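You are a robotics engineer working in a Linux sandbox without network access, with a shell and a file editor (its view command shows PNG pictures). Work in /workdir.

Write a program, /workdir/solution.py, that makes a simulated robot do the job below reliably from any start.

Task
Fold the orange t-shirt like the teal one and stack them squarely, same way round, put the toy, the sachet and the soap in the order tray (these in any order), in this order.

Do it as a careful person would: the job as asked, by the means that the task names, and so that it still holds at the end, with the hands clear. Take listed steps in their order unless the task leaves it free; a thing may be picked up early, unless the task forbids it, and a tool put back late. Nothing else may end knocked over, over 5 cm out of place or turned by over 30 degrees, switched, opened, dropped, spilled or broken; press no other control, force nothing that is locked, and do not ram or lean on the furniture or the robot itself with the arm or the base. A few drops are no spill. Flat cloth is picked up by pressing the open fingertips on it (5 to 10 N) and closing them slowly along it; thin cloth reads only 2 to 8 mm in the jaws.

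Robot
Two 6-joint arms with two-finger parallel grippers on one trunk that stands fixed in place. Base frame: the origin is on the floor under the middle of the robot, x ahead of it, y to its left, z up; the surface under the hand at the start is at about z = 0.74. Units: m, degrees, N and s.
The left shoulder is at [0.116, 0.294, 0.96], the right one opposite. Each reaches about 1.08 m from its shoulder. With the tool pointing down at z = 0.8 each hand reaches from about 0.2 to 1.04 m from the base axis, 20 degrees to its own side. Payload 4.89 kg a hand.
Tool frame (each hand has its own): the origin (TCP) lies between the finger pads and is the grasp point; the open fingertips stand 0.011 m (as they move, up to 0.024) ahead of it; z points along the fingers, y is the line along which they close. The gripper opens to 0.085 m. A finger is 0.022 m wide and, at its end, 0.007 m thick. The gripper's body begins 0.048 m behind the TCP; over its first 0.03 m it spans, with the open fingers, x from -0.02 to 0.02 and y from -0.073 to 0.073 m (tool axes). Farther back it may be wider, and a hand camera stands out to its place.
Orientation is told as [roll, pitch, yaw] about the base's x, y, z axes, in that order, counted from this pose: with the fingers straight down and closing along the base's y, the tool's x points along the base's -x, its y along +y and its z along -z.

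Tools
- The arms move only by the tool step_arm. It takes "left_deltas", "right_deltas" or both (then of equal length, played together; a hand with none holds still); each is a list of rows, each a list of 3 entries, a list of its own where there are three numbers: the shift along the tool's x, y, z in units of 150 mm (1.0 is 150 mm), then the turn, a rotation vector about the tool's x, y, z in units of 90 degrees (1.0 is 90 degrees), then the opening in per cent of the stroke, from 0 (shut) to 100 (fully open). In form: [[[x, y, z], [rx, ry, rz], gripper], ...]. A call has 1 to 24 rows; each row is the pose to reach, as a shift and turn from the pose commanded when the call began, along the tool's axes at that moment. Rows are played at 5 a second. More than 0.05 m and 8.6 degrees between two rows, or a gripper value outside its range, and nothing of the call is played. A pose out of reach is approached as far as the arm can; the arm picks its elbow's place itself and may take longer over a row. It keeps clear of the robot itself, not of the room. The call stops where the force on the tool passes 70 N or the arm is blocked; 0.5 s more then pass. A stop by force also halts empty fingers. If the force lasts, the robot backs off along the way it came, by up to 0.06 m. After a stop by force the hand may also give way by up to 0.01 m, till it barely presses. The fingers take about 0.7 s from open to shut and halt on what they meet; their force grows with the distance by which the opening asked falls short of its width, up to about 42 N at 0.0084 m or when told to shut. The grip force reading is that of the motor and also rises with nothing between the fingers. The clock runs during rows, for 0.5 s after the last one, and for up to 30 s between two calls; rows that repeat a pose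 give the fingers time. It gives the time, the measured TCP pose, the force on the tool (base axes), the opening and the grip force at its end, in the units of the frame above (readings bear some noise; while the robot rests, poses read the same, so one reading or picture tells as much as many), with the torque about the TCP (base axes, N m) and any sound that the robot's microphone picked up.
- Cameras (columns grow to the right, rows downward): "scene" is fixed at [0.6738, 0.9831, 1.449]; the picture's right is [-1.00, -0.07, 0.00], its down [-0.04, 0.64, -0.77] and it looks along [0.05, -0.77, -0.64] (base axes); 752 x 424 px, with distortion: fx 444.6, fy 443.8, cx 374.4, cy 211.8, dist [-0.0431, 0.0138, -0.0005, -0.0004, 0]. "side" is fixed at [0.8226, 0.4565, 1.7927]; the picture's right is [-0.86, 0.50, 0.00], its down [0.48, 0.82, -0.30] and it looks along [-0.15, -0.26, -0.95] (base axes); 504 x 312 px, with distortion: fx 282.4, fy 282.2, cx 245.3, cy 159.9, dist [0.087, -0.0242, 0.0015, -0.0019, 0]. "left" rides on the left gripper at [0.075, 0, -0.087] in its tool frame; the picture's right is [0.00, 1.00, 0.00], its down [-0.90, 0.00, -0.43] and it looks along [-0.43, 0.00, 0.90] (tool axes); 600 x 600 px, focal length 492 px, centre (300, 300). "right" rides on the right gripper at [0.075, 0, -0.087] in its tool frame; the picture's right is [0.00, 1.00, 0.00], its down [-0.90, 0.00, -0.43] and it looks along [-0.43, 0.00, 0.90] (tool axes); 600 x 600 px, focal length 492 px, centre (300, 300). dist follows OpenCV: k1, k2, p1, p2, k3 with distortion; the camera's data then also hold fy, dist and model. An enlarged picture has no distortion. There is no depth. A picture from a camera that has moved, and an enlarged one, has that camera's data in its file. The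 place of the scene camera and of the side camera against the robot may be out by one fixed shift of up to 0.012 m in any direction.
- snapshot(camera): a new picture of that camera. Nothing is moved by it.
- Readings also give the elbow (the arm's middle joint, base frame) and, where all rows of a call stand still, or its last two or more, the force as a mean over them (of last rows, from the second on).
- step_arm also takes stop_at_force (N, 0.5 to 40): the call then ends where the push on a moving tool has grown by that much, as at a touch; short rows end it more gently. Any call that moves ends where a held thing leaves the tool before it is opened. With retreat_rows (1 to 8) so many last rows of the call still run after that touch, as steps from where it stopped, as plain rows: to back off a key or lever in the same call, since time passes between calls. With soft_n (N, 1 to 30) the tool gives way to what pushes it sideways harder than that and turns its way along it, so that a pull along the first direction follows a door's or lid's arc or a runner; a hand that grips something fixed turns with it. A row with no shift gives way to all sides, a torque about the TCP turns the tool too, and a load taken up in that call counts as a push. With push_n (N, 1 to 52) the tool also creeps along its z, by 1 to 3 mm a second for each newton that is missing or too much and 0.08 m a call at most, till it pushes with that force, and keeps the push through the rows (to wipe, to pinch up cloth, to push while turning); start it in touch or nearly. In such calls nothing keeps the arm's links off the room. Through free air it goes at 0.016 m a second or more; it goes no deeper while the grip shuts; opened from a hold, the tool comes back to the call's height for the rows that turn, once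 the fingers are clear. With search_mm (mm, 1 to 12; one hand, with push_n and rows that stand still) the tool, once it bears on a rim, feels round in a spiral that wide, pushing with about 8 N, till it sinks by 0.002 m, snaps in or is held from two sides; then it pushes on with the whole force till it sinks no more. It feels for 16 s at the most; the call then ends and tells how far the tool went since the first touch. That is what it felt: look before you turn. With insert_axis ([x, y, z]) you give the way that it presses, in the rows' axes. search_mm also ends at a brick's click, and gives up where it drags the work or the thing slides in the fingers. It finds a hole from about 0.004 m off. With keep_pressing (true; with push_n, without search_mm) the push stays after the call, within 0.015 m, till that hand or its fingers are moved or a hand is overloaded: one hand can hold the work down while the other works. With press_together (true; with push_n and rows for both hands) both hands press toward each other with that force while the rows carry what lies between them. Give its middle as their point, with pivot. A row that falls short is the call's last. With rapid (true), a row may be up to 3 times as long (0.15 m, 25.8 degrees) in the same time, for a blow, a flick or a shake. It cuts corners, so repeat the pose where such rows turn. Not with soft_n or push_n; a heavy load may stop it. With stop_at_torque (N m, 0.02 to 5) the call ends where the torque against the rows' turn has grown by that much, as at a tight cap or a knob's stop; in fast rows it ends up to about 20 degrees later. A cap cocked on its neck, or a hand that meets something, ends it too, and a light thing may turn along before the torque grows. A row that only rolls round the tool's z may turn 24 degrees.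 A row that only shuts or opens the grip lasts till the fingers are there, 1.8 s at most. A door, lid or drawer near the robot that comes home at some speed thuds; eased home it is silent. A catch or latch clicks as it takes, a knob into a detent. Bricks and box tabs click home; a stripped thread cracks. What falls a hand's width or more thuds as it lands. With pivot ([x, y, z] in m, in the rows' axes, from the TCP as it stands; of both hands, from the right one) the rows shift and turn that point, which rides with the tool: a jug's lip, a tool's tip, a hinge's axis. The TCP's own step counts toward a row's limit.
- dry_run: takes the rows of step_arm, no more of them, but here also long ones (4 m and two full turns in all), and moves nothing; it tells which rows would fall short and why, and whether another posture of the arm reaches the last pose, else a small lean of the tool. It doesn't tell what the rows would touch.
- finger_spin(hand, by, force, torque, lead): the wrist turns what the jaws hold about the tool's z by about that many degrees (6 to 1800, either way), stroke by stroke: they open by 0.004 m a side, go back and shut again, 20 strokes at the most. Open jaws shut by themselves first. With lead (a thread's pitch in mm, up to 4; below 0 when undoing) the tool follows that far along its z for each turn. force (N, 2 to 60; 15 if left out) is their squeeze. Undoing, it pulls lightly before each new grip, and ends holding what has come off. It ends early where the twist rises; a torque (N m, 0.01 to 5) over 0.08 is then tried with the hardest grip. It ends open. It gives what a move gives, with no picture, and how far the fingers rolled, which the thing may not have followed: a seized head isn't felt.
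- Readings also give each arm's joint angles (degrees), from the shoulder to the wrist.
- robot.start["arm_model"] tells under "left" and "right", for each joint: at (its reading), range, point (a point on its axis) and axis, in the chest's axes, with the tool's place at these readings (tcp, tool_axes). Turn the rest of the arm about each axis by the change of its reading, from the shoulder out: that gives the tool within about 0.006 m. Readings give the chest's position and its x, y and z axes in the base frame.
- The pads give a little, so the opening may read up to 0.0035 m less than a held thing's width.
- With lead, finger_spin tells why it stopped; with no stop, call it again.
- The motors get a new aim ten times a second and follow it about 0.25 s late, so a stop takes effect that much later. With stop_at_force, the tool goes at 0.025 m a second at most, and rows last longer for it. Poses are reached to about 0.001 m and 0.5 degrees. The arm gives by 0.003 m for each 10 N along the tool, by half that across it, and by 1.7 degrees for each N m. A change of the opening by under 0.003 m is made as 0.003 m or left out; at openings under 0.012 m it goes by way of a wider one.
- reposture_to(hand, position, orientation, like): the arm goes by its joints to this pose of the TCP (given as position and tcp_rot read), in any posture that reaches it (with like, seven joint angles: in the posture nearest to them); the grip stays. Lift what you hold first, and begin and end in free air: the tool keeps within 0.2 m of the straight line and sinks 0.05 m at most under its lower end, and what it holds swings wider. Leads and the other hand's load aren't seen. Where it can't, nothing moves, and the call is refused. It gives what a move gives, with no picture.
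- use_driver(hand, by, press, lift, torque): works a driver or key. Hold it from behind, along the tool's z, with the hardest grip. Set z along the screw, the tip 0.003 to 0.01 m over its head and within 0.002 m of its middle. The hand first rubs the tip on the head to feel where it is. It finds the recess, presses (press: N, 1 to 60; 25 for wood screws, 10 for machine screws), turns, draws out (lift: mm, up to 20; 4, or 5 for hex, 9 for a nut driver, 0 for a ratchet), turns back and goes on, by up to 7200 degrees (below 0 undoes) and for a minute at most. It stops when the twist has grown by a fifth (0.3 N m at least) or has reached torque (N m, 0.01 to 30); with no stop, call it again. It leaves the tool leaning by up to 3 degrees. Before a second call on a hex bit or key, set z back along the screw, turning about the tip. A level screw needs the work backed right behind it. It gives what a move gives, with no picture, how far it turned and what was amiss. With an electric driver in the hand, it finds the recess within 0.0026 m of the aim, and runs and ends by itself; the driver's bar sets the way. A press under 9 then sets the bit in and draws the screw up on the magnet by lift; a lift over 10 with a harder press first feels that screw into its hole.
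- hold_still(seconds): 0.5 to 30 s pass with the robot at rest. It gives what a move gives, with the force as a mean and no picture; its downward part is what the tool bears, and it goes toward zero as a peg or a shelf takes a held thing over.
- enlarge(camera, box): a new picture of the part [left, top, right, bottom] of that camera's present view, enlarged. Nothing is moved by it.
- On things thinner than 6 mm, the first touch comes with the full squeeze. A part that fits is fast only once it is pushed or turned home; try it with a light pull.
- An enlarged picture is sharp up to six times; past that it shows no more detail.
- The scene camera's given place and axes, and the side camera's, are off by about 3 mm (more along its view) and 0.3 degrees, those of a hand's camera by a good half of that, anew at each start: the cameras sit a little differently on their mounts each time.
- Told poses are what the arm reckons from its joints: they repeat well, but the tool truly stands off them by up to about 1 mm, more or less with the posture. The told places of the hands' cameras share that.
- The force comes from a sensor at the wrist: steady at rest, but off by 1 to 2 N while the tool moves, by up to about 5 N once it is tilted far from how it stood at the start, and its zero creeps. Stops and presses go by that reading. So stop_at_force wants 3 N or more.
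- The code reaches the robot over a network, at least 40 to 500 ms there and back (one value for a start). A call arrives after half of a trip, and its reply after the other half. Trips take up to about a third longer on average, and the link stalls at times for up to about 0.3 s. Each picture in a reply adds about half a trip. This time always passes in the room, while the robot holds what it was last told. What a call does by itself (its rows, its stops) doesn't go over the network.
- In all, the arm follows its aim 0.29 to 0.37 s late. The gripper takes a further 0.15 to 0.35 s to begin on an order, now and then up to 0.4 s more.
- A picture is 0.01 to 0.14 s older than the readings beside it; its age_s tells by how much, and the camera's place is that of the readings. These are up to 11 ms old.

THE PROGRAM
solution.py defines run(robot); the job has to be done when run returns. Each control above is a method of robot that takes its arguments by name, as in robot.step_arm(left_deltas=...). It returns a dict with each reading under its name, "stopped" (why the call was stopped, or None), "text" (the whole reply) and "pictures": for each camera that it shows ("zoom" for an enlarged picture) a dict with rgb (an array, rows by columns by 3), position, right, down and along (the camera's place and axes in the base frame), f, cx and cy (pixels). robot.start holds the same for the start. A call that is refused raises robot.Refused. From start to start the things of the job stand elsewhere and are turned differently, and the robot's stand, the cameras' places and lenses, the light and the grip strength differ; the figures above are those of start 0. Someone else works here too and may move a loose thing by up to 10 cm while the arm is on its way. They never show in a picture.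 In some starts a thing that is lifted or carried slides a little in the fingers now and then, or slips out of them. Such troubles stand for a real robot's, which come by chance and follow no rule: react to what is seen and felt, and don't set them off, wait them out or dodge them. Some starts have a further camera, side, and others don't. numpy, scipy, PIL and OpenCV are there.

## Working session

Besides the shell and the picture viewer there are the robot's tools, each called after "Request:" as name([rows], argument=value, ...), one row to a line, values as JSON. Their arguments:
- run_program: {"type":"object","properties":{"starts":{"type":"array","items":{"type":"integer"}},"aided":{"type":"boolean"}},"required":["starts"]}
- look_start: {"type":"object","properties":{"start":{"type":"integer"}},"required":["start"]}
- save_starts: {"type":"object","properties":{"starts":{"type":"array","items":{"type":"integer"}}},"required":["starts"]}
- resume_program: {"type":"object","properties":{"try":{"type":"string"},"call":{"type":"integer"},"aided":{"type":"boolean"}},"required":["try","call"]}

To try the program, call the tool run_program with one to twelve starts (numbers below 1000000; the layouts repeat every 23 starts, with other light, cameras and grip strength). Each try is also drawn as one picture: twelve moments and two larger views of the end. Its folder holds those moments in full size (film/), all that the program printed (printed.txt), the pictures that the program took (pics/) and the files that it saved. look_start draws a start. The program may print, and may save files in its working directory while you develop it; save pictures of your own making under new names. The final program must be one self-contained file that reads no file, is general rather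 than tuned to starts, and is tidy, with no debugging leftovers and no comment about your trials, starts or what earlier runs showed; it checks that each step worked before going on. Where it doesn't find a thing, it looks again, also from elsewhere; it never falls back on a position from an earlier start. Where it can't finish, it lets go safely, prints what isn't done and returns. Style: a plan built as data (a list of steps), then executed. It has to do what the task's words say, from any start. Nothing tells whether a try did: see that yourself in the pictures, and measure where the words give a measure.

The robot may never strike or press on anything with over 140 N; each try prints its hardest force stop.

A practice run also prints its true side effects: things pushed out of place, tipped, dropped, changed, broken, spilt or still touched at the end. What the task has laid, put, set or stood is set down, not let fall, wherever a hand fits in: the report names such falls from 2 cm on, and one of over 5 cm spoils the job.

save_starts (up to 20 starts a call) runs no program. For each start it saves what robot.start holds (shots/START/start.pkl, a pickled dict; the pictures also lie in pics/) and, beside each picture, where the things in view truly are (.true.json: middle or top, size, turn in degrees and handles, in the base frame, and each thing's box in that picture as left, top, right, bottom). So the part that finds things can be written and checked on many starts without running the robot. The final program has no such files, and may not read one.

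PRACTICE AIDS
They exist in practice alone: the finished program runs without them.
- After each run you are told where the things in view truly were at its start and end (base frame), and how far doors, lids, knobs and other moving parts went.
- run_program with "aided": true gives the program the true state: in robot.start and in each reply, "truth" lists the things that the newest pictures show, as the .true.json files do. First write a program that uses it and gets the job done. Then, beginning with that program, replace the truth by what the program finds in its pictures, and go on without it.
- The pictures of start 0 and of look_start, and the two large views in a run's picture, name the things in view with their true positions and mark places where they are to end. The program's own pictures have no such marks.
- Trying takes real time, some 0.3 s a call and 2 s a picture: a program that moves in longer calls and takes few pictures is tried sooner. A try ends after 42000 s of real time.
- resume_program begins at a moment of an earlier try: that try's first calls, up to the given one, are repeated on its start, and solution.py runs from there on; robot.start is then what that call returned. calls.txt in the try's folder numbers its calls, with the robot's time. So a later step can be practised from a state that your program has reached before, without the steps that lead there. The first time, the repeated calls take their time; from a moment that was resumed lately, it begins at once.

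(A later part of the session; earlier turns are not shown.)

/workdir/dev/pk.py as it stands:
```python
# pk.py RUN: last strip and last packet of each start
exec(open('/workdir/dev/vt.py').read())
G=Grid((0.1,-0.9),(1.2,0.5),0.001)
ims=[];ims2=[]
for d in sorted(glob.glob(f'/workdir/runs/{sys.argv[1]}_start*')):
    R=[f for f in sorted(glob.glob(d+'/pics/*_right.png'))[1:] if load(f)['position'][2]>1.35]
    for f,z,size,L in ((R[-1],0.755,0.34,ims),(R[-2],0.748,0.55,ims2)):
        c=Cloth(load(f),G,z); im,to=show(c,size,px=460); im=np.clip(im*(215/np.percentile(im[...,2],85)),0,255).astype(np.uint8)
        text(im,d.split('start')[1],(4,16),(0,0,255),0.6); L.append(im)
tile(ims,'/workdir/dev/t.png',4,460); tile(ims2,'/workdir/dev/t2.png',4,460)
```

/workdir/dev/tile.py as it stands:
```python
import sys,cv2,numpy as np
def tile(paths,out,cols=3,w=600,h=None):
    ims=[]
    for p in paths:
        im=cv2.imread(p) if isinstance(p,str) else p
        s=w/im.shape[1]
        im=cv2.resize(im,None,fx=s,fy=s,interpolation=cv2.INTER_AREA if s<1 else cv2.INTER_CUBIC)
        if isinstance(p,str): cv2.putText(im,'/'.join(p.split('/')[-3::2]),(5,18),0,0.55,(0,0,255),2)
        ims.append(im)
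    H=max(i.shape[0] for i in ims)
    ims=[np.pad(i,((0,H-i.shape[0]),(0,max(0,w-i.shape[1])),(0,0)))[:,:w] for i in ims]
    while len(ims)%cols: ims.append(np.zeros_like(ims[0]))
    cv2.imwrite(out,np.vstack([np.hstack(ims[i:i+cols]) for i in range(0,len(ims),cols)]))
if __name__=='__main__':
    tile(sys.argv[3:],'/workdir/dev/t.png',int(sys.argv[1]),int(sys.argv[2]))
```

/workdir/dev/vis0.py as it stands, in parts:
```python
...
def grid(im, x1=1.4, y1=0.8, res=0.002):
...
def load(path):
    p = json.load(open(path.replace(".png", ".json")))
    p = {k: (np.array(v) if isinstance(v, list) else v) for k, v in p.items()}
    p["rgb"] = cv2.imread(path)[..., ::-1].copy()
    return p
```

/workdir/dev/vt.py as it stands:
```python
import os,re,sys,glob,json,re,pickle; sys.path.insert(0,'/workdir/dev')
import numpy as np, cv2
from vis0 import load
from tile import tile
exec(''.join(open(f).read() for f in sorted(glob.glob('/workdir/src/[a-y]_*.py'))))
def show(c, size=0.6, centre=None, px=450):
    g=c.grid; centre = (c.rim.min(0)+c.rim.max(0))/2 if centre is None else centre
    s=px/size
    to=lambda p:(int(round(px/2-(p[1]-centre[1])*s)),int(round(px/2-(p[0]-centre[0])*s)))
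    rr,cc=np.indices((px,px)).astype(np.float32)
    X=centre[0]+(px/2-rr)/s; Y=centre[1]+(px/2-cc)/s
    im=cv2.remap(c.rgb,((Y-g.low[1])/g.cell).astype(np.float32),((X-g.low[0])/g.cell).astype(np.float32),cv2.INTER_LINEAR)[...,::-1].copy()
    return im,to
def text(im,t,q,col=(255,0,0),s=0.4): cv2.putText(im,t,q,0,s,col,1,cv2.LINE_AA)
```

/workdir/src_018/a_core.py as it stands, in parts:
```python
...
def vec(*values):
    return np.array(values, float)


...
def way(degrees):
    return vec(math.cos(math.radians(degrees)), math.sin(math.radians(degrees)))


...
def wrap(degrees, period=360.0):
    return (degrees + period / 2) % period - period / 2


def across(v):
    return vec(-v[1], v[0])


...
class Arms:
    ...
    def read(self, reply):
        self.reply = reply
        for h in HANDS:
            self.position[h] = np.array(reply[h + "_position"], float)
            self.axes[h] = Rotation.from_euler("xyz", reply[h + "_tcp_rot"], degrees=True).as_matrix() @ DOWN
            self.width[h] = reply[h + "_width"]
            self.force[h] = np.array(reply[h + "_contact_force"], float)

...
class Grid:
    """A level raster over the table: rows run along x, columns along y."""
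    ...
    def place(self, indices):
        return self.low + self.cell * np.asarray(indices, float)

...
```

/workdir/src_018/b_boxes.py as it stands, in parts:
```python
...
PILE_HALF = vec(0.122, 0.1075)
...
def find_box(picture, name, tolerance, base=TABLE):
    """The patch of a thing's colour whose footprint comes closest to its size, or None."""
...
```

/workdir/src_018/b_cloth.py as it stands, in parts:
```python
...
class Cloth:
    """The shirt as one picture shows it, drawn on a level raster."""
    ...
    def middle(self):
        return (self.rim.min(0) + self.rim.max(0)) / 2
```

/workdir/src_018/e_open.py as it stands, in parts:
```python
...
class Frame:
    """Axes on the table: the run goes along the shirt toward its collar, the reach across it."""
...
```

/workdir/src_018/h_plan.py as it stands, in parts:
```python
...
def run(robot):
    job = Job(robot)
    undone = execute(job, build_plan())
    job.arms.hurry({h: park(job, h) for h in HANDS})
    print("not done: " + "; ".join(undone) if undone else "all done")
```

```bash
cd /workdir; nproc; python3 - <<'EOF'
import glob,re,numpy as np
for r in ('007','008','011','012','016','017'):
    a=[]
    for f in glob.glob(f'runs/{r}_start*/log.txt'):
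        v=[(float(t),float(x)) for t,x in re.findall(r't=(\d+\.\d+) real=(\d+)',open(f).read())]
        v=[x for x in v if x[0]<100]
        if v: a.append(sum(x[1] for x in v)/v[-1][0])
    print(r,len(a),np.round(np.mean(a),1) if a else None)
EOF
cat > dev/so.py <<'EOF'
exec(open('/workdir/dev/vt.py').read())
G=Grid((0.1,-0.7),(1.2,0.8),0.001)
def so(cloth,direction):
    points=cloth.grid.xy[cloth.mask]
    lanes=np.round(points@across(direction)/0.004).astype(int)+1000
    ends=ndimage.maximum(points@direction,lanes,np.unique(lanes))
    return max(ends)-np.median(ends)
for r in sys.argv[1:]:
  for d in sorted(glob.glob(f'/workdir/runs/{r}_start*')):
    R=[f for f in sorted(glob.glob(d+'/pics/*_right.png'))[1:] if load(f)['position'][2]>1.35]
    n=int(R[-1].split('/')[-1][:3]); L=[f for f in sorted(glob.glob(d+'/pics/*_left.png')) if int(f.split('/')[-1][:3])>n]
    pb=find_box(load(L[0]),'teal',0.3); a=way(wrap(pb.yaw,90)); p0=load(L[0])['position']
    f=[f for f in L[1:] if np.linalg.norm(load(f)['position']-p0)<0.02][0]
    c=Cloth(load(f),G,0.794); pile=Frame(pb.centre,a,across(a)); run,reach=pile.read(c.rim)
    print(d[-12:],'own',[round(1000*so(c,w)) for w in (-a,a,-across(a),across(a))],'over',np.round(1000*(np.array([-run.min(),run.max(),-reach.min(),reach.max()])-PILE_HALF[[0,0,1,1]])))
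EOF
python3 dev/so.py 017 018
```

```text
2
007 6 2.0
008 12 1.9
011 1 3.0
012 12 41.8
016 12 38.5
017 12 27.2
017_start115 own [2, 13, 5, 17] over [10. -3.  6. 12.]
017_start116 own [1, 19, 17, 8] over [  1.   6.  13. -16.]
017_start117 own [9, 17, 2, 9] over [ 1. 13.  0.  7.]
017_start118 own [5, 14, 5, 18] over [5. 3. 3. 8.]
017_start119 own [4, 15, 9, 12] over [12. -7.  1. 10.]
017_start120 own [5, 15, 11, 6] over [-4. 14. 10. -3.]
017_start121 own [5, 12, 6, 10] over [ 4. -6. 11. -4.]
017_start122 own [3, 11, 7, 9] over [  4.   1.   8. -14.]
017_start123 own [4, 16, 5, 17] over [ 7.  4. -5.  9.]
017_start124 own [4, 10, 7, 5] over [ 4.  0.  4. -3.]
017_start125 own [2, 13, 11, 9] over [ 4.  2. -0. 16.]
017_start126 own [6, 25, 2, 18] over [  6.  10. -14.  20.]
/018_start12 own [2, 13, 5, 13] over [ 5.  2. -1. 16.]
/018_start13 own [1, 12, 8, 5] over [2. 1. 1. 6.]
/018_start14 own [3, 11, 7, 4] over [ 0.  3. 11. -1.]
/018_start15 own [1, 13, 5, 5] over [ 1.  3.  8. 16.]
/018_start16 own [5, 14, 12, 3] over [ 3.  4.  8. -7.]
/018_start17 own [2, 16, 10, 7] over [-2. 10.  9.  5.]
/018_start18 own [1, 11, 9, 11] over [ 4. -1. -0. -3.]
/018_start19 own [2, 15, 13, 5] over [ 7.  2. 14. -5.]
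/018_start20 own [2, 14, 4, 17] over [ 9. -2.  5. 12.]
/018_start21 own [3, 12, 9, 6] over [-5.  8. 12.  0.]
/018_start22 own [4, 18, 4, 7] over [-0. 13.  3. -3.]
```

```bash
cd /workdir; grep -n "HEM_TILT\|HEM_BITE" runs/0{08,09,10,12,13}_start{0,23}/solution.py 2>/dev/null | cut -c1-220; tail -30 runs/010_start0/solution.py | cut -c1-200; echo ......; tail -30 runs/012_start0/solution.py | cut -c1-200
```

```text
runs/012_start0/solution.py:1130:    hold = take_at(job.arms, (end_pinches(cloth, frame, -frame.along, "right", HEM_BITE, 0.004, tilt) for tilt in (HEM_TILT, 6, 0, -8)))
runs/012_start0/solution.py:1134:    goal = collar - HEM_BITE - 0.006
runs/012_start0/solution.py:1372:HEM_TILT, HEM_BITE, HEM_SWEEP = [(6, 0.028, 0.03), (20, 0.028, 0.012), (6, 0.022, 0.012)][START % 3]
runs/012_start0/solution.py:1407:        log('near', J.near, 'left', J.left, NEAR_LEAN, HEM_TILT, HEM_BITE, HEM_SWEEP, CARRY, TILT, BITE, SWEEP)
runs/013_start23/solution.py:1078:HEM_BITE, FOLD_BITE = 0.028, 0.03
runs/013_start23/solution.py:1202:    goal = (job.length / 2 - 0.008 if collar is None else frame.read(collar)[0].mean()) + HEM_BEYOND - HEM_BITE + 0.003
runs/013_start23/solution.py:1203:    hold = take_at(job.arms, (end_pinches(cloth, frame, "right", HEM_BITE, 0.004, tilt) for tilt in (20, 6, 0, -8)))
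    spots = [(-0.09, -0.04), (-0.09, 0.04), (-0.02, 0.0), (0.05, 0.0)]
    A.hurry({'left': [P(*spots[0], 0.08)]})
    A.move({'left': [P(*s, h) for s in spots for h in (0.07, 0.012, 0.012, 0.07)]})
    look_at_stack(J)

def goods(J):
    for name, wish in (('soap', (0.034, -0.003)), ('sachet', (-0.035, 0.034)), ('toy', (-0.028, -0.041))):
        for k in range(3):
            try:
                put_in_tray(J, name, wish); break
            except Trouble as e:
                print(e); log('TROUBLE', e); J.arms.move({'left': [(None, None, 70)]})
    print(list(survey_tray(J)))

def run(robot):
    J = Job(robot); A = J.arms
    try:
        A.hurry({'right': [(vec(0.5, -0.3, 1.15), tool(), 100)]})
        find_pile(J)
        side = J.pile.corners()[:, 0].min()
        J.edge, J.near, J.left = side - 0.03, max(side + 0.01, 0.48), min(J.pile.corners()[:, 1].min() - 0.06, 0.12)
        log('near', J.near, 'left', J.left, NEAR, NEAR_LEAN, SCOOP, HALF_LEAN, CARRY)
        for step in (open_shirt, fold_near_side, fold_in_half, stack) + ((pat,) if START % 3 == 0 else ()) + (() if 'mock' in os.getcwd() else (goods,)):
            log('STEP', step.__name__)
            step(J)
        print('done')
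    except Trouble as e:
        log('TROUBLE', e); print(e)
    except Exception:
        log(traceback.format_exc()); print('EXC')
......
    spots = [(-0.09, -0.04), (-0.09, 0.04), (-0.02, 0.0), (0.05, 0.0)]
    A.hurry({'left': [P(*spots[0], 0.08)]})
    A.move({'left': [P(*s, h) for s in spots for h in (0.07, 0.012, 0.012, 0.07)]})
    look_at_stack(J)

def goods(J):
    for name, wish in (('soap', (0.034, -0.003)), ('sachet', (-0.035, 0.034)), ('toy', (-0.028, -0.041))):
        for k in range(3):
            try:
                put_in_tray(J, name, wish); break
            except Trouble as e:
                print(e); log('TROUBLE', e); J.arms.move({'left': [(None, None, 70)]})
    print(list(survey_tray(J)))

def run(robot):
    J = Job(robot); A = J.arms
    try:
        A.hurry({'right': [(vec(0.5, -0.3, 1.15), tool(), 100)]})
        find_pile(J)
        side = J.pile.corners()[:, 0].min()
        J.edge, J.near, J.left = side - 0.03, max(side + 0.01, 0.48), min(J.pile.corners()[:, 1].min() - 0.06, 0.12)
        log('near', J.near, 'left', J.left, NEAR_LEAN, HEM_TILT, HEM_BITE, HEM_SWEEP, CARRY, TILT, BITE, SWEEP)
        for step in (open_shirt, fold_near_side, fold_in_half, stack) + ((pat,) if START % 4 == 3 else ()) + (() if 'mock' in os.getcwd() else (goods,)):
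            log('STEP', step.__name__)
            step(J)
        print('done')
    except Trouble as e:
        log('TROUBLE', e); print(e)
    except Exception:
        log(traceback.format_exc()); print('EXC')
```

```bash
cd /workdir; python3 dev/pk.py 012; python3 - <<'EOF'
import cv2,numpy as np
a=cv2.imread('/workdir/dev/t.png'); b=cv2.imread('/workdir/dev/t2.png')
rows=[]
for r in range(3):
    rows+= [b[r*460+110:r*460+350], a[r*460+60:r*460+400]]
cv2.imwrite('/workdir/dev/t1.png',np.vstack(rows))
EOF
ls -d runs/012_start* | tr '\n' ' '
```

```text
runs/012_start0 runs/012_start1 runs/012_start10 runs/012_start11 runs/012_start2 runs/012_start3 runs/012_start4 runs/012_start5 runs/012_start6 runs/012_start7 runs/012_start8 runs/012_start9 
```

View /workdir/dev/t1.png

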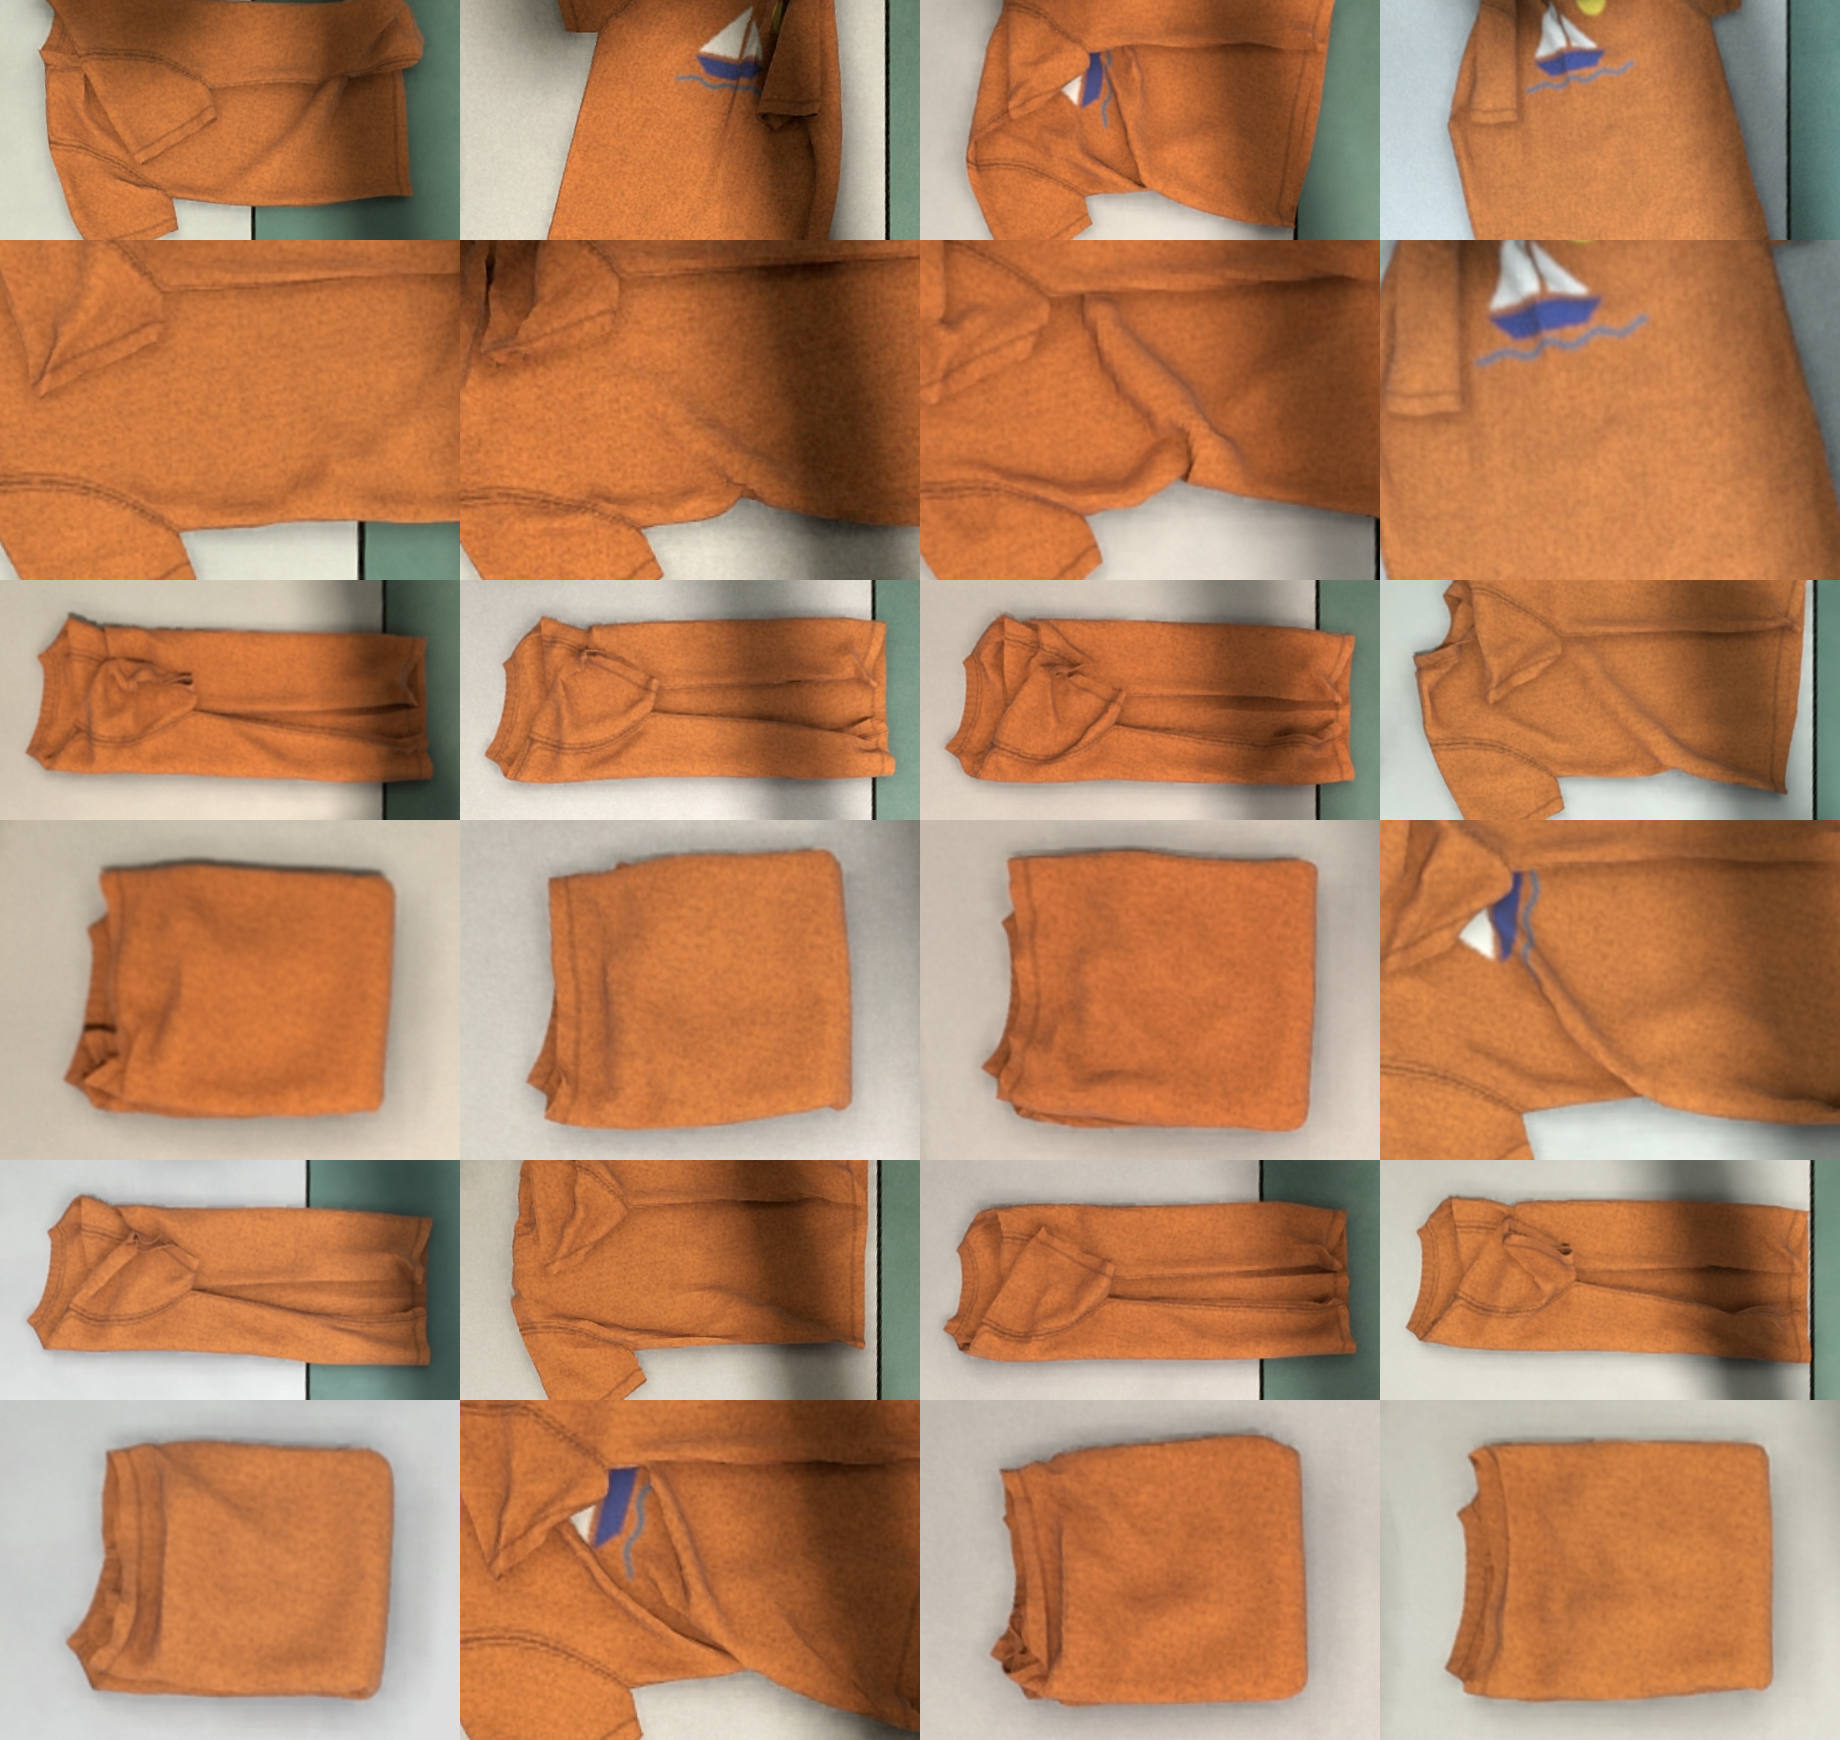

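```bash
cd /workdir; cat > dev/pk2.py <<'EOF'
# pk2.py RUN...: hem end of the last strip above the last packet
exec(open('/workdir/dev/vt.py').read())
G=Grid((0.1,-0.9),(1.2,0.5),0.001)
ims=[]
for r in sys.argv[1:]:
  for d in sorted(glob.glob(f'/workdir/runs/{r}_start*')):
    R=[f for f in sorted(glob.glob(d+'/pics/*_right.png'))[1:] if load(f)['position'][2]>1.35]
    c=Cloth(load(R[-1]),G,0.755)
    if c.rim is None or c.area>0.06 or len(R)<2: continue
    a,_=show(c,0.29,px=300); s=Cloth(load(R[-2]),G,0.748); b,_=show(s,0.29,vec(s.middle()[0],s.rim[:,1].min()+0.12),px=300)
    im=np.vstack([b[30:200],a[10:290]]); im=np.clip(im*(215/np.percentile(im[...,2],85)),0,255).astype(np.uint8)
    text(im,r+':'+d.split('start')[1],(4,14),(0,0,255),0.5); ims.append(im)
while len(ims)%6: ims.append(0*ims[0])
cv2.imwrite('/workdir/dev/t.png',np.vstack([np.hstack(ims[i:i+6]) for i in range(0,len(ims),6)]))
EOF
python3 dev/pk2.py 013 014; cp dev/t.png dev/t1.png; python3 dev/pk2.py 015 016
```

```text
(no output)
```

View /workdir/dev/t1.png

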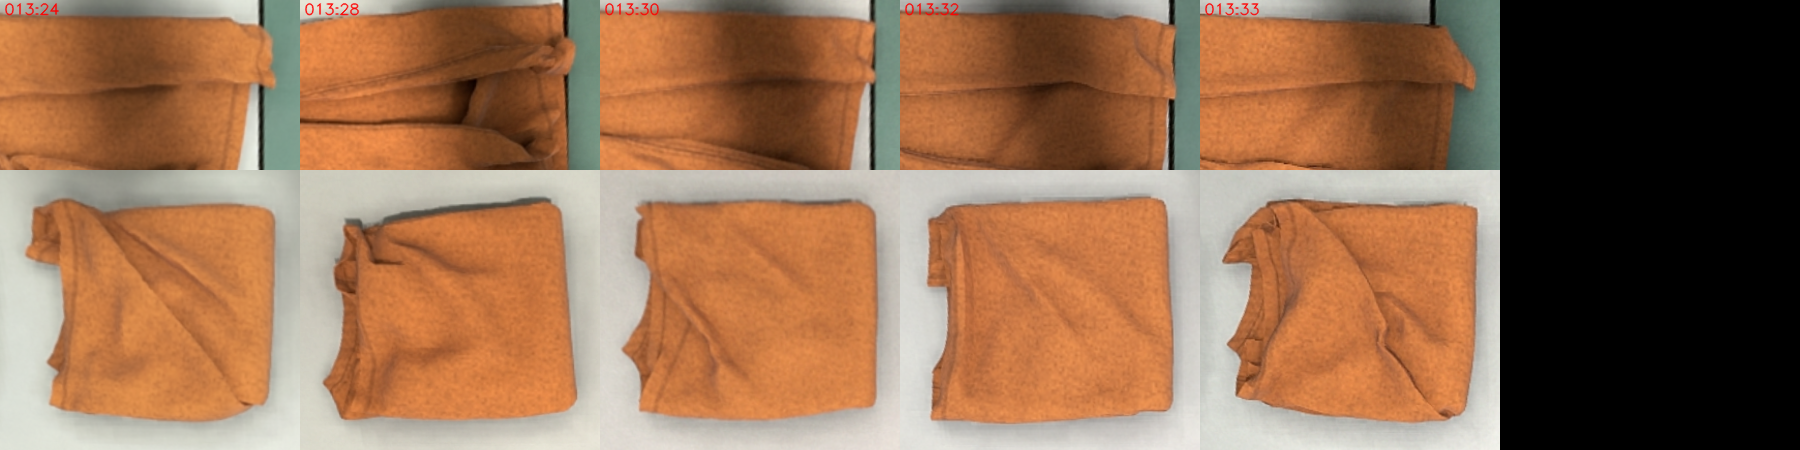

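View /workdir/dev/t.png

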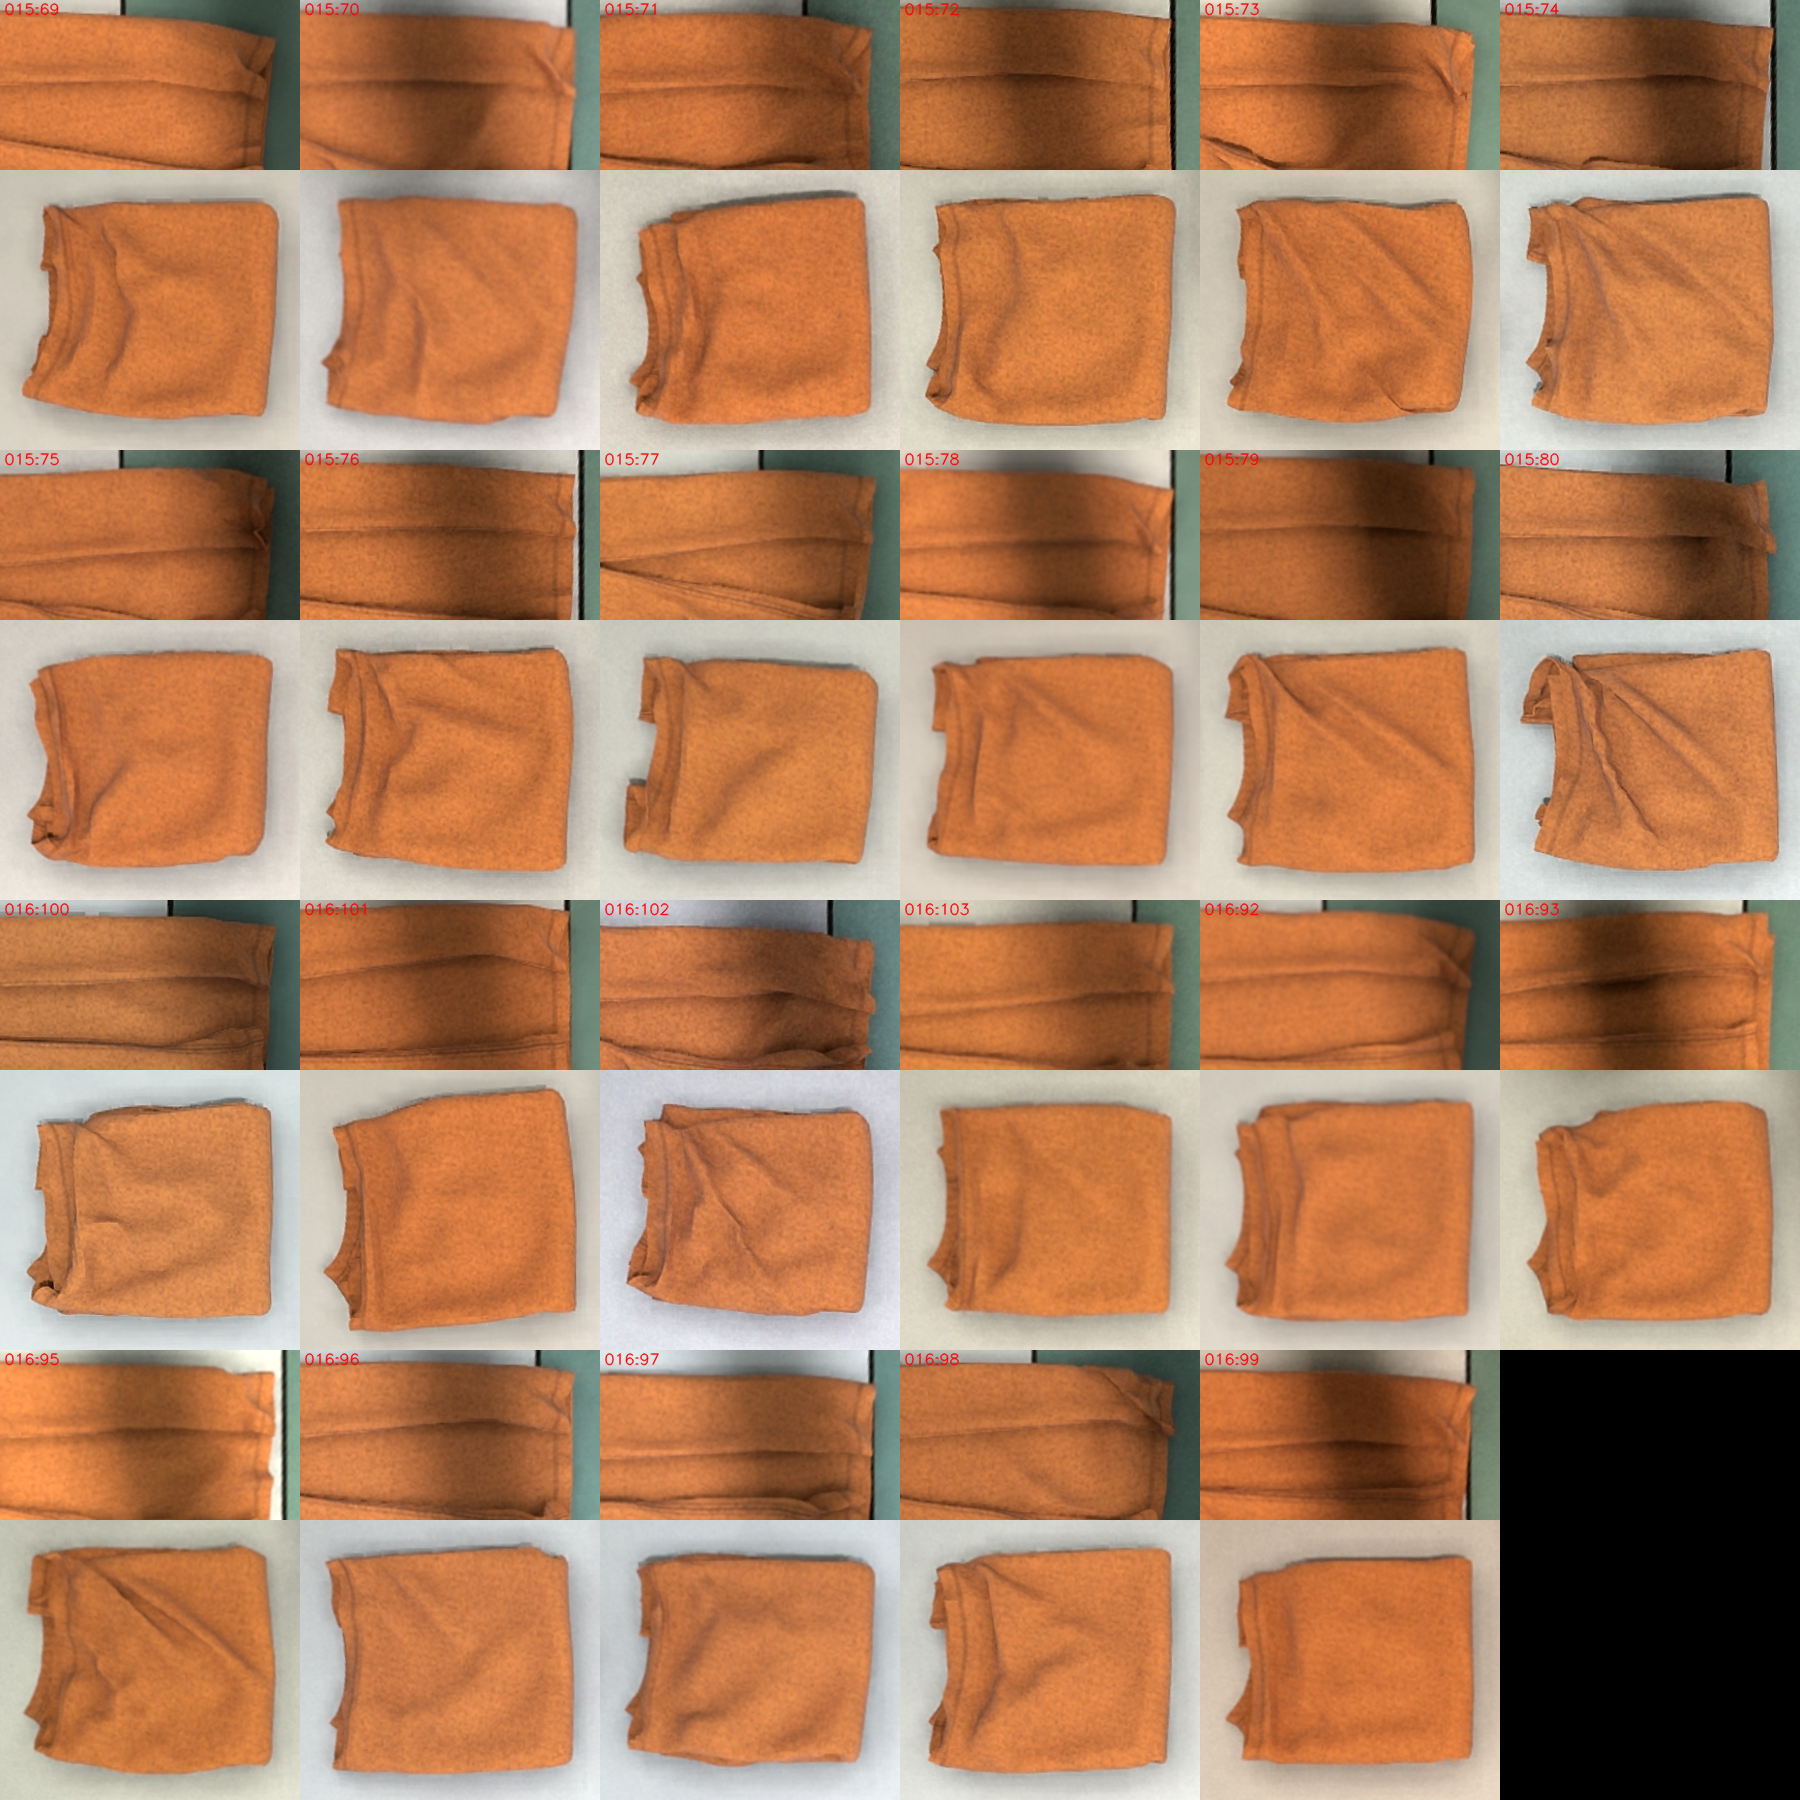

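```bash
cd /workdir; for v in 013 014 015 016 017 018; do echo == $v; sed -n '/^def drape/,/^def lay_out/p' src_$v/e_open.py | grep -n "run = \|flap = \|laid = \|flat = \|hold.carry\|let_go\|return {h" | cut -c1-200; grep -n "^DRAG_SKEW\|^CUFF_RUN" src_$v/e_open.py; done; grep -h "^READY" runs/01[567]_start*/log.txt | grep -v "collar None" | cut -c1-200 | awk 'NR%3==0' | head -30
```

```text
== 013
6:    run = {"left": CUFF_RUN - 0.004, "right": 0.008}
7:    flap = {"left": CUFF_HALF - FOLD_HALF - 0.014, "right": HEM_HALF - FOLD_HALF - 0.011}
8:    flat = {h: frame.place(run[h], flap[h]) for h in HANDS}
13:        return {h: at(flat[h] - (short + 0.6 * higher[h]) * pull, TABLE + height + higher[h]) for h in HANDS}
16:        return {h: at(frame.place(run[h], -part * (flap[h] + 0.005)), TABLE + 0.013 + height * flap[h]) for h in HANDS}
19:    hold.carry(*(dragged(height, short, DRAG_SKEW) for height, short in ((0.40, 0.51), (0.27, 0.32), (0.14, 0.15))), dragged(0.14, 0.11, 0))
20:    hold.carry(folded(0.0, 0.8), folded(0.55, 0.52), folded(0.9, 0.18), folded(1.0, 0.0), step=0.035)
21:    hold.let_go()
8:CUFF_RUN = 0.355
11:DRAG_SKEW = 20.0
== 014
6:    run = {"left": CUFF_RUN + 0.002, "right": 0.01}
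7:    flap = {"left": CUFF_HALF - FOLD_HALF - 0.014, "right": HEM_HALF - FOLD_HALF - 0.011}
8:    laid = {"left": flap["left"] - 0.02, "right": flap["right"] - 0.004}
9:    flat = {h: frame.place(run[h] + SIDE[h] * TAUT / 2, flap[h]) for h in HANDS}
14:        return {h: at(flat[h] - (short + 0.6 * higher[h]) * pull, TABLE + height + higher[h]) for h in HANDS}
17:        return {h: at(frame.place(run[h], -part * laid[h]), TABLE + 0.013 + height * flap[h]) for h in HANDS}
21:        hold.carry(*[dragged(0.57, 0.57, DRAG_SKEW), dragged(0.53, 0.66, DRAG_SKEW)] * 3, step=0.11)
22:    hold.carry(*(dragged(height, short, DRAG_SKEW) for height, short in ((0.40, 0.51), (0.27, 0.32), (0.14, 0.15))), dragged(0.14, 0.11, 0))
23:    hold.carry(folded(0.0, 0.8), folded(0.55, 0.52), folded(0.9, 0.18), folded(1.0, 0.0), step=0.035)
24:    hold.let_go()
8:CUFF_RUN = 0.355
11:DRAG_SKEW = 7.0
== 015
7:    run = {cuff_hand: CUFF_RUN + 0.002, hem_hand: 0.01}
8:    flap = {cuff_hand: CUFF_HALF - FOLD_HALF - 0.014, hem_hand: HEM_HALF - FOLD_HALF - 0.011}
9:    laid = {cuff_hand: flap[cuff_hand] - 0.016, hem_hand: flap[hem_hand] - 0.002}
10:    flat = {h: frame.place(run[h], flap[h]) + vec(0.0, 0.005 * SIDE[h]) for h in HANDS}
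15:        return {h: at(flat[h] - (short + 0.6 * higher[h]) * pull, TABLE + height + higher[h]) for h in HANDS}
18:        return {h: at(frame.place(run[h], -part * laid[h]), TABLE + 0.013 + height * flap[h]) for h in HANDS}
21:    hold.carry(dragged(0.40, 0.51), dragged(0.27, 0.32), dragged(0.14, 0.15), dragged(0.14, 0.11, 0.0))
22:    hold.carry(folded(0.0, 0.8), folded(0.55, 0.52), folded(0.9, 0.18), folded(1.0, 0.0), step=0.035)
23:    hold.let_go()
8:CUFF_RUN = 0.355
11:DRAG_SKEW = 9.0
== 016
7:    run = {cuff_hand: CUFF_RUN + 0.005, hem_hand: 0.015}
8:    flap = {cuff_hand: CUFF_HALF - FOLD_HALF - 0.014, hem_hand: HEM_HALF - FOLD_HALF - 0.011}
9:    laid = {cuff_hand: flap[cuff_hand] - 0.006, hem_hand: flap[hem_hand] - 0.002}
10:    flat = {h: frame.place(run[h], flap[h]) + vec(0.0, 0.005 * SIDE[h]) for h in HANDS}
15:        return {h: at(flat[h] - (short + 0.6 * higher[h]) * pull, TABLE + height + higher[h]) for h in HANDS}
18:        return {h: at(frame.place(run[h], -part * laid[h]), TABLE + 0.013 + height * flap[h]) for h in HANDS}
21:    hold.carry(dragged(0.40, 0.51), dragged(0.27, 0.32), dragged(0.14, 0.15), dragged(0.14, 0.11, 0.0))
22:    hold.carry(folded(0.0, 0.8), folded(0.55, 0.52), folded(0.9, 0.18), folded(1.0, 0.0), step=0.035)
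23:    hold.let_go()
8:CUFF_RUN = 0.355
11:DRAG_SKEW = 9.0
== 017
7:    run = {cuff_hand: CUFF_RUN + 0.002, hem_hand: 0.011}
8:    flap = {cuff_hand: CUFF_HALF - FOLD_HALF - 0.014, hem_hand: HEM_HALF - FOLD_HALF - 0.011}
9:    laid = {cuff_hand: flap[cuff_hand] - 0.015, hem_hand: flap[hem_hand] - 0.002}
10:    flat = {h: frame.place(run[h], flap[h]) + vec(0.0, 0.005 * SIDE[h]) for h in HANDS}
15:        return {h: at(flat[h] - (short + 0.6 * higher[h]) * pull, TABLE + height + higher[h]) for h in HANDS}
18:        return {h: at(frame.place(run[h], -part * laid[h]), TABLE + 0.013 + height * flap[h]) for h in HANDS}
21:    hold.carry(dragged(0.40, 0.51), dragged(0.27, 0.32), dragged(0.14, 0.15), dragged(0.14, 0.11, 0.0))
22:    hold.carry(folded(0.0, 0.8), folded(0.55, 0.52), folded(0.9, 0.18), folded(1.0, 0.0), step=0.035)
23:    hold.let_go()
8:CUFF_RUN = 0.355
11:DRAG_SKEW = 9.0
== 018
7:    run = {cuff_hand: CUFF_RUN + 0.002, hem_hand: 0.011}
8:    flap = {cuff_hand: CUFF_HALF - FOLD_HALF - 0.014, hem_hand: HEM_HALF - FOLD_HALF - 0.011}
9:    laid = {cuff_hand: flap[cuff_hand] - 0.015, hem_hand: flap[hem_hand] - 0.002}
10:    flat = {h: frame.place(run[h], flap[h]) + vec(0.0, 0.005 * SIDE[h]) for h in HANDS}
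15:        return {h: at(flat[h] - (short + 0.6 * higher[h]) * pull, TABLE + height + higher[h]) for h in HANDS}
18:        return {h: at(frame.place(run[h], -part * laid[h]), TABLE + 0.013 + height * flap[h]) for h in HANDS}
21:    hold.carry(dragged(0.40, 0.51), dragged(0.27, 0.32), dragged(0.14, 0.15), dragged(0.14, 0.11, 0.0))
22:    hold.carry(folded(0.0, 0.8), folded(0.55, 0.52), folded(0.9, 0.18), folded(1.0, 0.0), step=0.035)
23:    hold.let_go()
8:CUFF_RUN = 0.355
11:DRAG_SKEW = 9.0
READY stray 0.006 collar [ 0.489 -0.044  0.477 -0.15 ] cuff [ 0.38  -0.378] hem [ 0.023 -0.297] moved [-0.016 -0.003] turn -3.417
READY stray 0.003 collar [ 0.482 -0.054  0.486 -0.163] cuff [ 0.363 -0.378] hem [ 0.01  -0.278] moved [-0.019  0.019] turn -0.342
READY stray 0.003 collar [ 0.481 -0.056  0.481 -0.164] cuff [ 0.362 -0.382] hem [ 0.023 -0.301] moved [-0.008 -0.008] turn -3.031
READY stray 0.007 collar [ 0.48  -0.022  0.478 -0.13 ] cuff [ 0.378 -0.356] hem [ 0.051 -0.288] moved [-0.011  0.   ] turn -3.798
READY stray 0.008 collar [ 0.47  -0.045  0.485 -0.148] cuff [ 0.366 -0.368] hem [ 0.052 -0.265] moved [-0.009  0.005] turn -1.567
READY stray 0.002 collar [ 0.475 -0.063  0.478 -0.167] cuff [ 0.346 -0.382] hem [ 0.006 -0.266] moved [-0.006  0.006] turn -0.872
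READY stray 0.005 collar [ 0.48  -0.041  0.483 -0.154] cuff [ 0.366 -0.368] hem [ 0.04  -0.288] moved [-0.004 -0.006] turn -2.823
READY stray 0.003 collar [ 0.469 -0.052  0.492 -0.141] cuff [ 0.373 -0.367] hem [ 0.039 -0.296] moved [-0.008  0.006] turn -0.797
READY stray 0.003 collar [ 0.475 -0.053  0.484 -0.158] cuff [ 0.359 -0.373] hem [ 0.01  -0.281] moved [-0.002  0.008] turn 0.288
READY stray 0.003 collar [ 0.476 -0.049  0.484 -0.153] cuff [ 0.366 -0.37 ] hem [ 0.01  -0.281] moved [-0.003  0.007] turn 0.315
READY stray 0.002 collar [ 0.461 -0.045  0.476 -0.145] cuff [ 0.355 -0.365] hem [ 0.005 -0.272] moved [0.009 0.008] turn -1.135
READY stray 0.003 collar [ 0.473 -0.053  0.486 -0.153] cuff [ 0.367 -0.378] hem [ 0.021 -0.279] moved [0.004 0.008] turn 0.047
READY stray 0.013 collar [ 0.455 -0.041  0.483 -0.13 ] short -0.038 print 0.0 cuff [ 0.361 -0.346] hem [ 0.016 -0.259] moved [-0.006  0.011] turn -1.409
READY stray 0.002 collar [ 0.475 -0.046  0.484 -0.149] short -0.026 print 0.0 cuff [ 0.359 -0.366] hem [ 0.019 -0.275] moved [-0.013  0.009] turn -2.149
READY stray 0.007 collar [ 0.465 -0.065  0.461 -0.17 ] short -0.041 print 0.0 cuff [ 0.315 -0.37 ] hem [ 0.065 -0.272] moved [-0.011  0.014] turn -0.319
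READY stray 0.004 collar [ 0.468 -0.056  0.477 -0.156] short -0.027 print 0.0 cuff [ 0.344 -0.369] hem [ 0.017 -0.266] moved [-0.012  0.006] turn -0.772
READY stray 0.008 collar [ 0.46  -0.029  0.483 -0.124] short -0.031 print 0.0 cuff [ 0.365 -0.345] hem [ 0.016 -0.258] moved [-0.012  0.013] turn -2.033
READY stray 0.01 collar [ 0.455 -0.044  0.476 -0.146] short -0.039 print 0.0 cuff [ 0.345 -0.358] hem [ 0.038 -0.285] moved [-0.002  0.005] turn -1.303
READY stray 0.006 collar [ 0.486 -0.058  0.495 -0.163] short -0.036 print 0.0 cuff [ 0.364 -0.379] hem [ 0.028 -0.234] moved [-0.019  0.012] turn -2.029
```

```bash
cd /workdir; cat > dev/so2.py <<'EOF'
exec(open('/workdir/dev/so.py').read().split('for r in sys.argv')[0])
ims=[]
for r in sys.argv[1:]:
  for d in sorted(glob.glob(f'/workdir/runs/{r}_start*')):
    R=[f for f in sorted(glob.glob(d+'/pics/*_right.png'))[1:] if load(f)['position'][2]>1.35]
    n=int(R[-1].split('/')[-1][:3]); L=[f for f in sorted(glob.glob(d+'/pics/*_left.png')) if int(f.split('/')[-1][:3])>n]
    pb=find_box(load(L[0]),'teal',0.3); a=way(wrap(pb.yaw,90)); p0=load(L[0])['position']
    f=[f for f in L[1:] if np.linalg.norm(load(f)['position']-p0)<0.02][0]
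    c=Cloth(load(f),G,0.794); pile=Frame(pb.centre,a,across(a))
    im,to=show(c,0.34,centre=pile.origin,px=460); im=np.clip(im*(215/np.percentile(im[...,2],85)),0,255).astype(np.uint8)
    text(im,d.split('start')[1]+str([round(1000*so(c,w)) for w in (-a,a,-across(a),across(a))]),(4,16),(0,0,255),0.6)
    cv2.polylines(im,[np.array([to(pile.place(i*0.122,j*0.1075)) for i,j in((1,1),(1,-1),(-1,-1),(-1,1))])],True,(200,120,0),1,cv2.LINE_AA); ims.append(im)
tile(ims,'/workdir/dev/t.png',4,460)
EOF
python3 dev/so2.py 017
```

```text
(no output)
```

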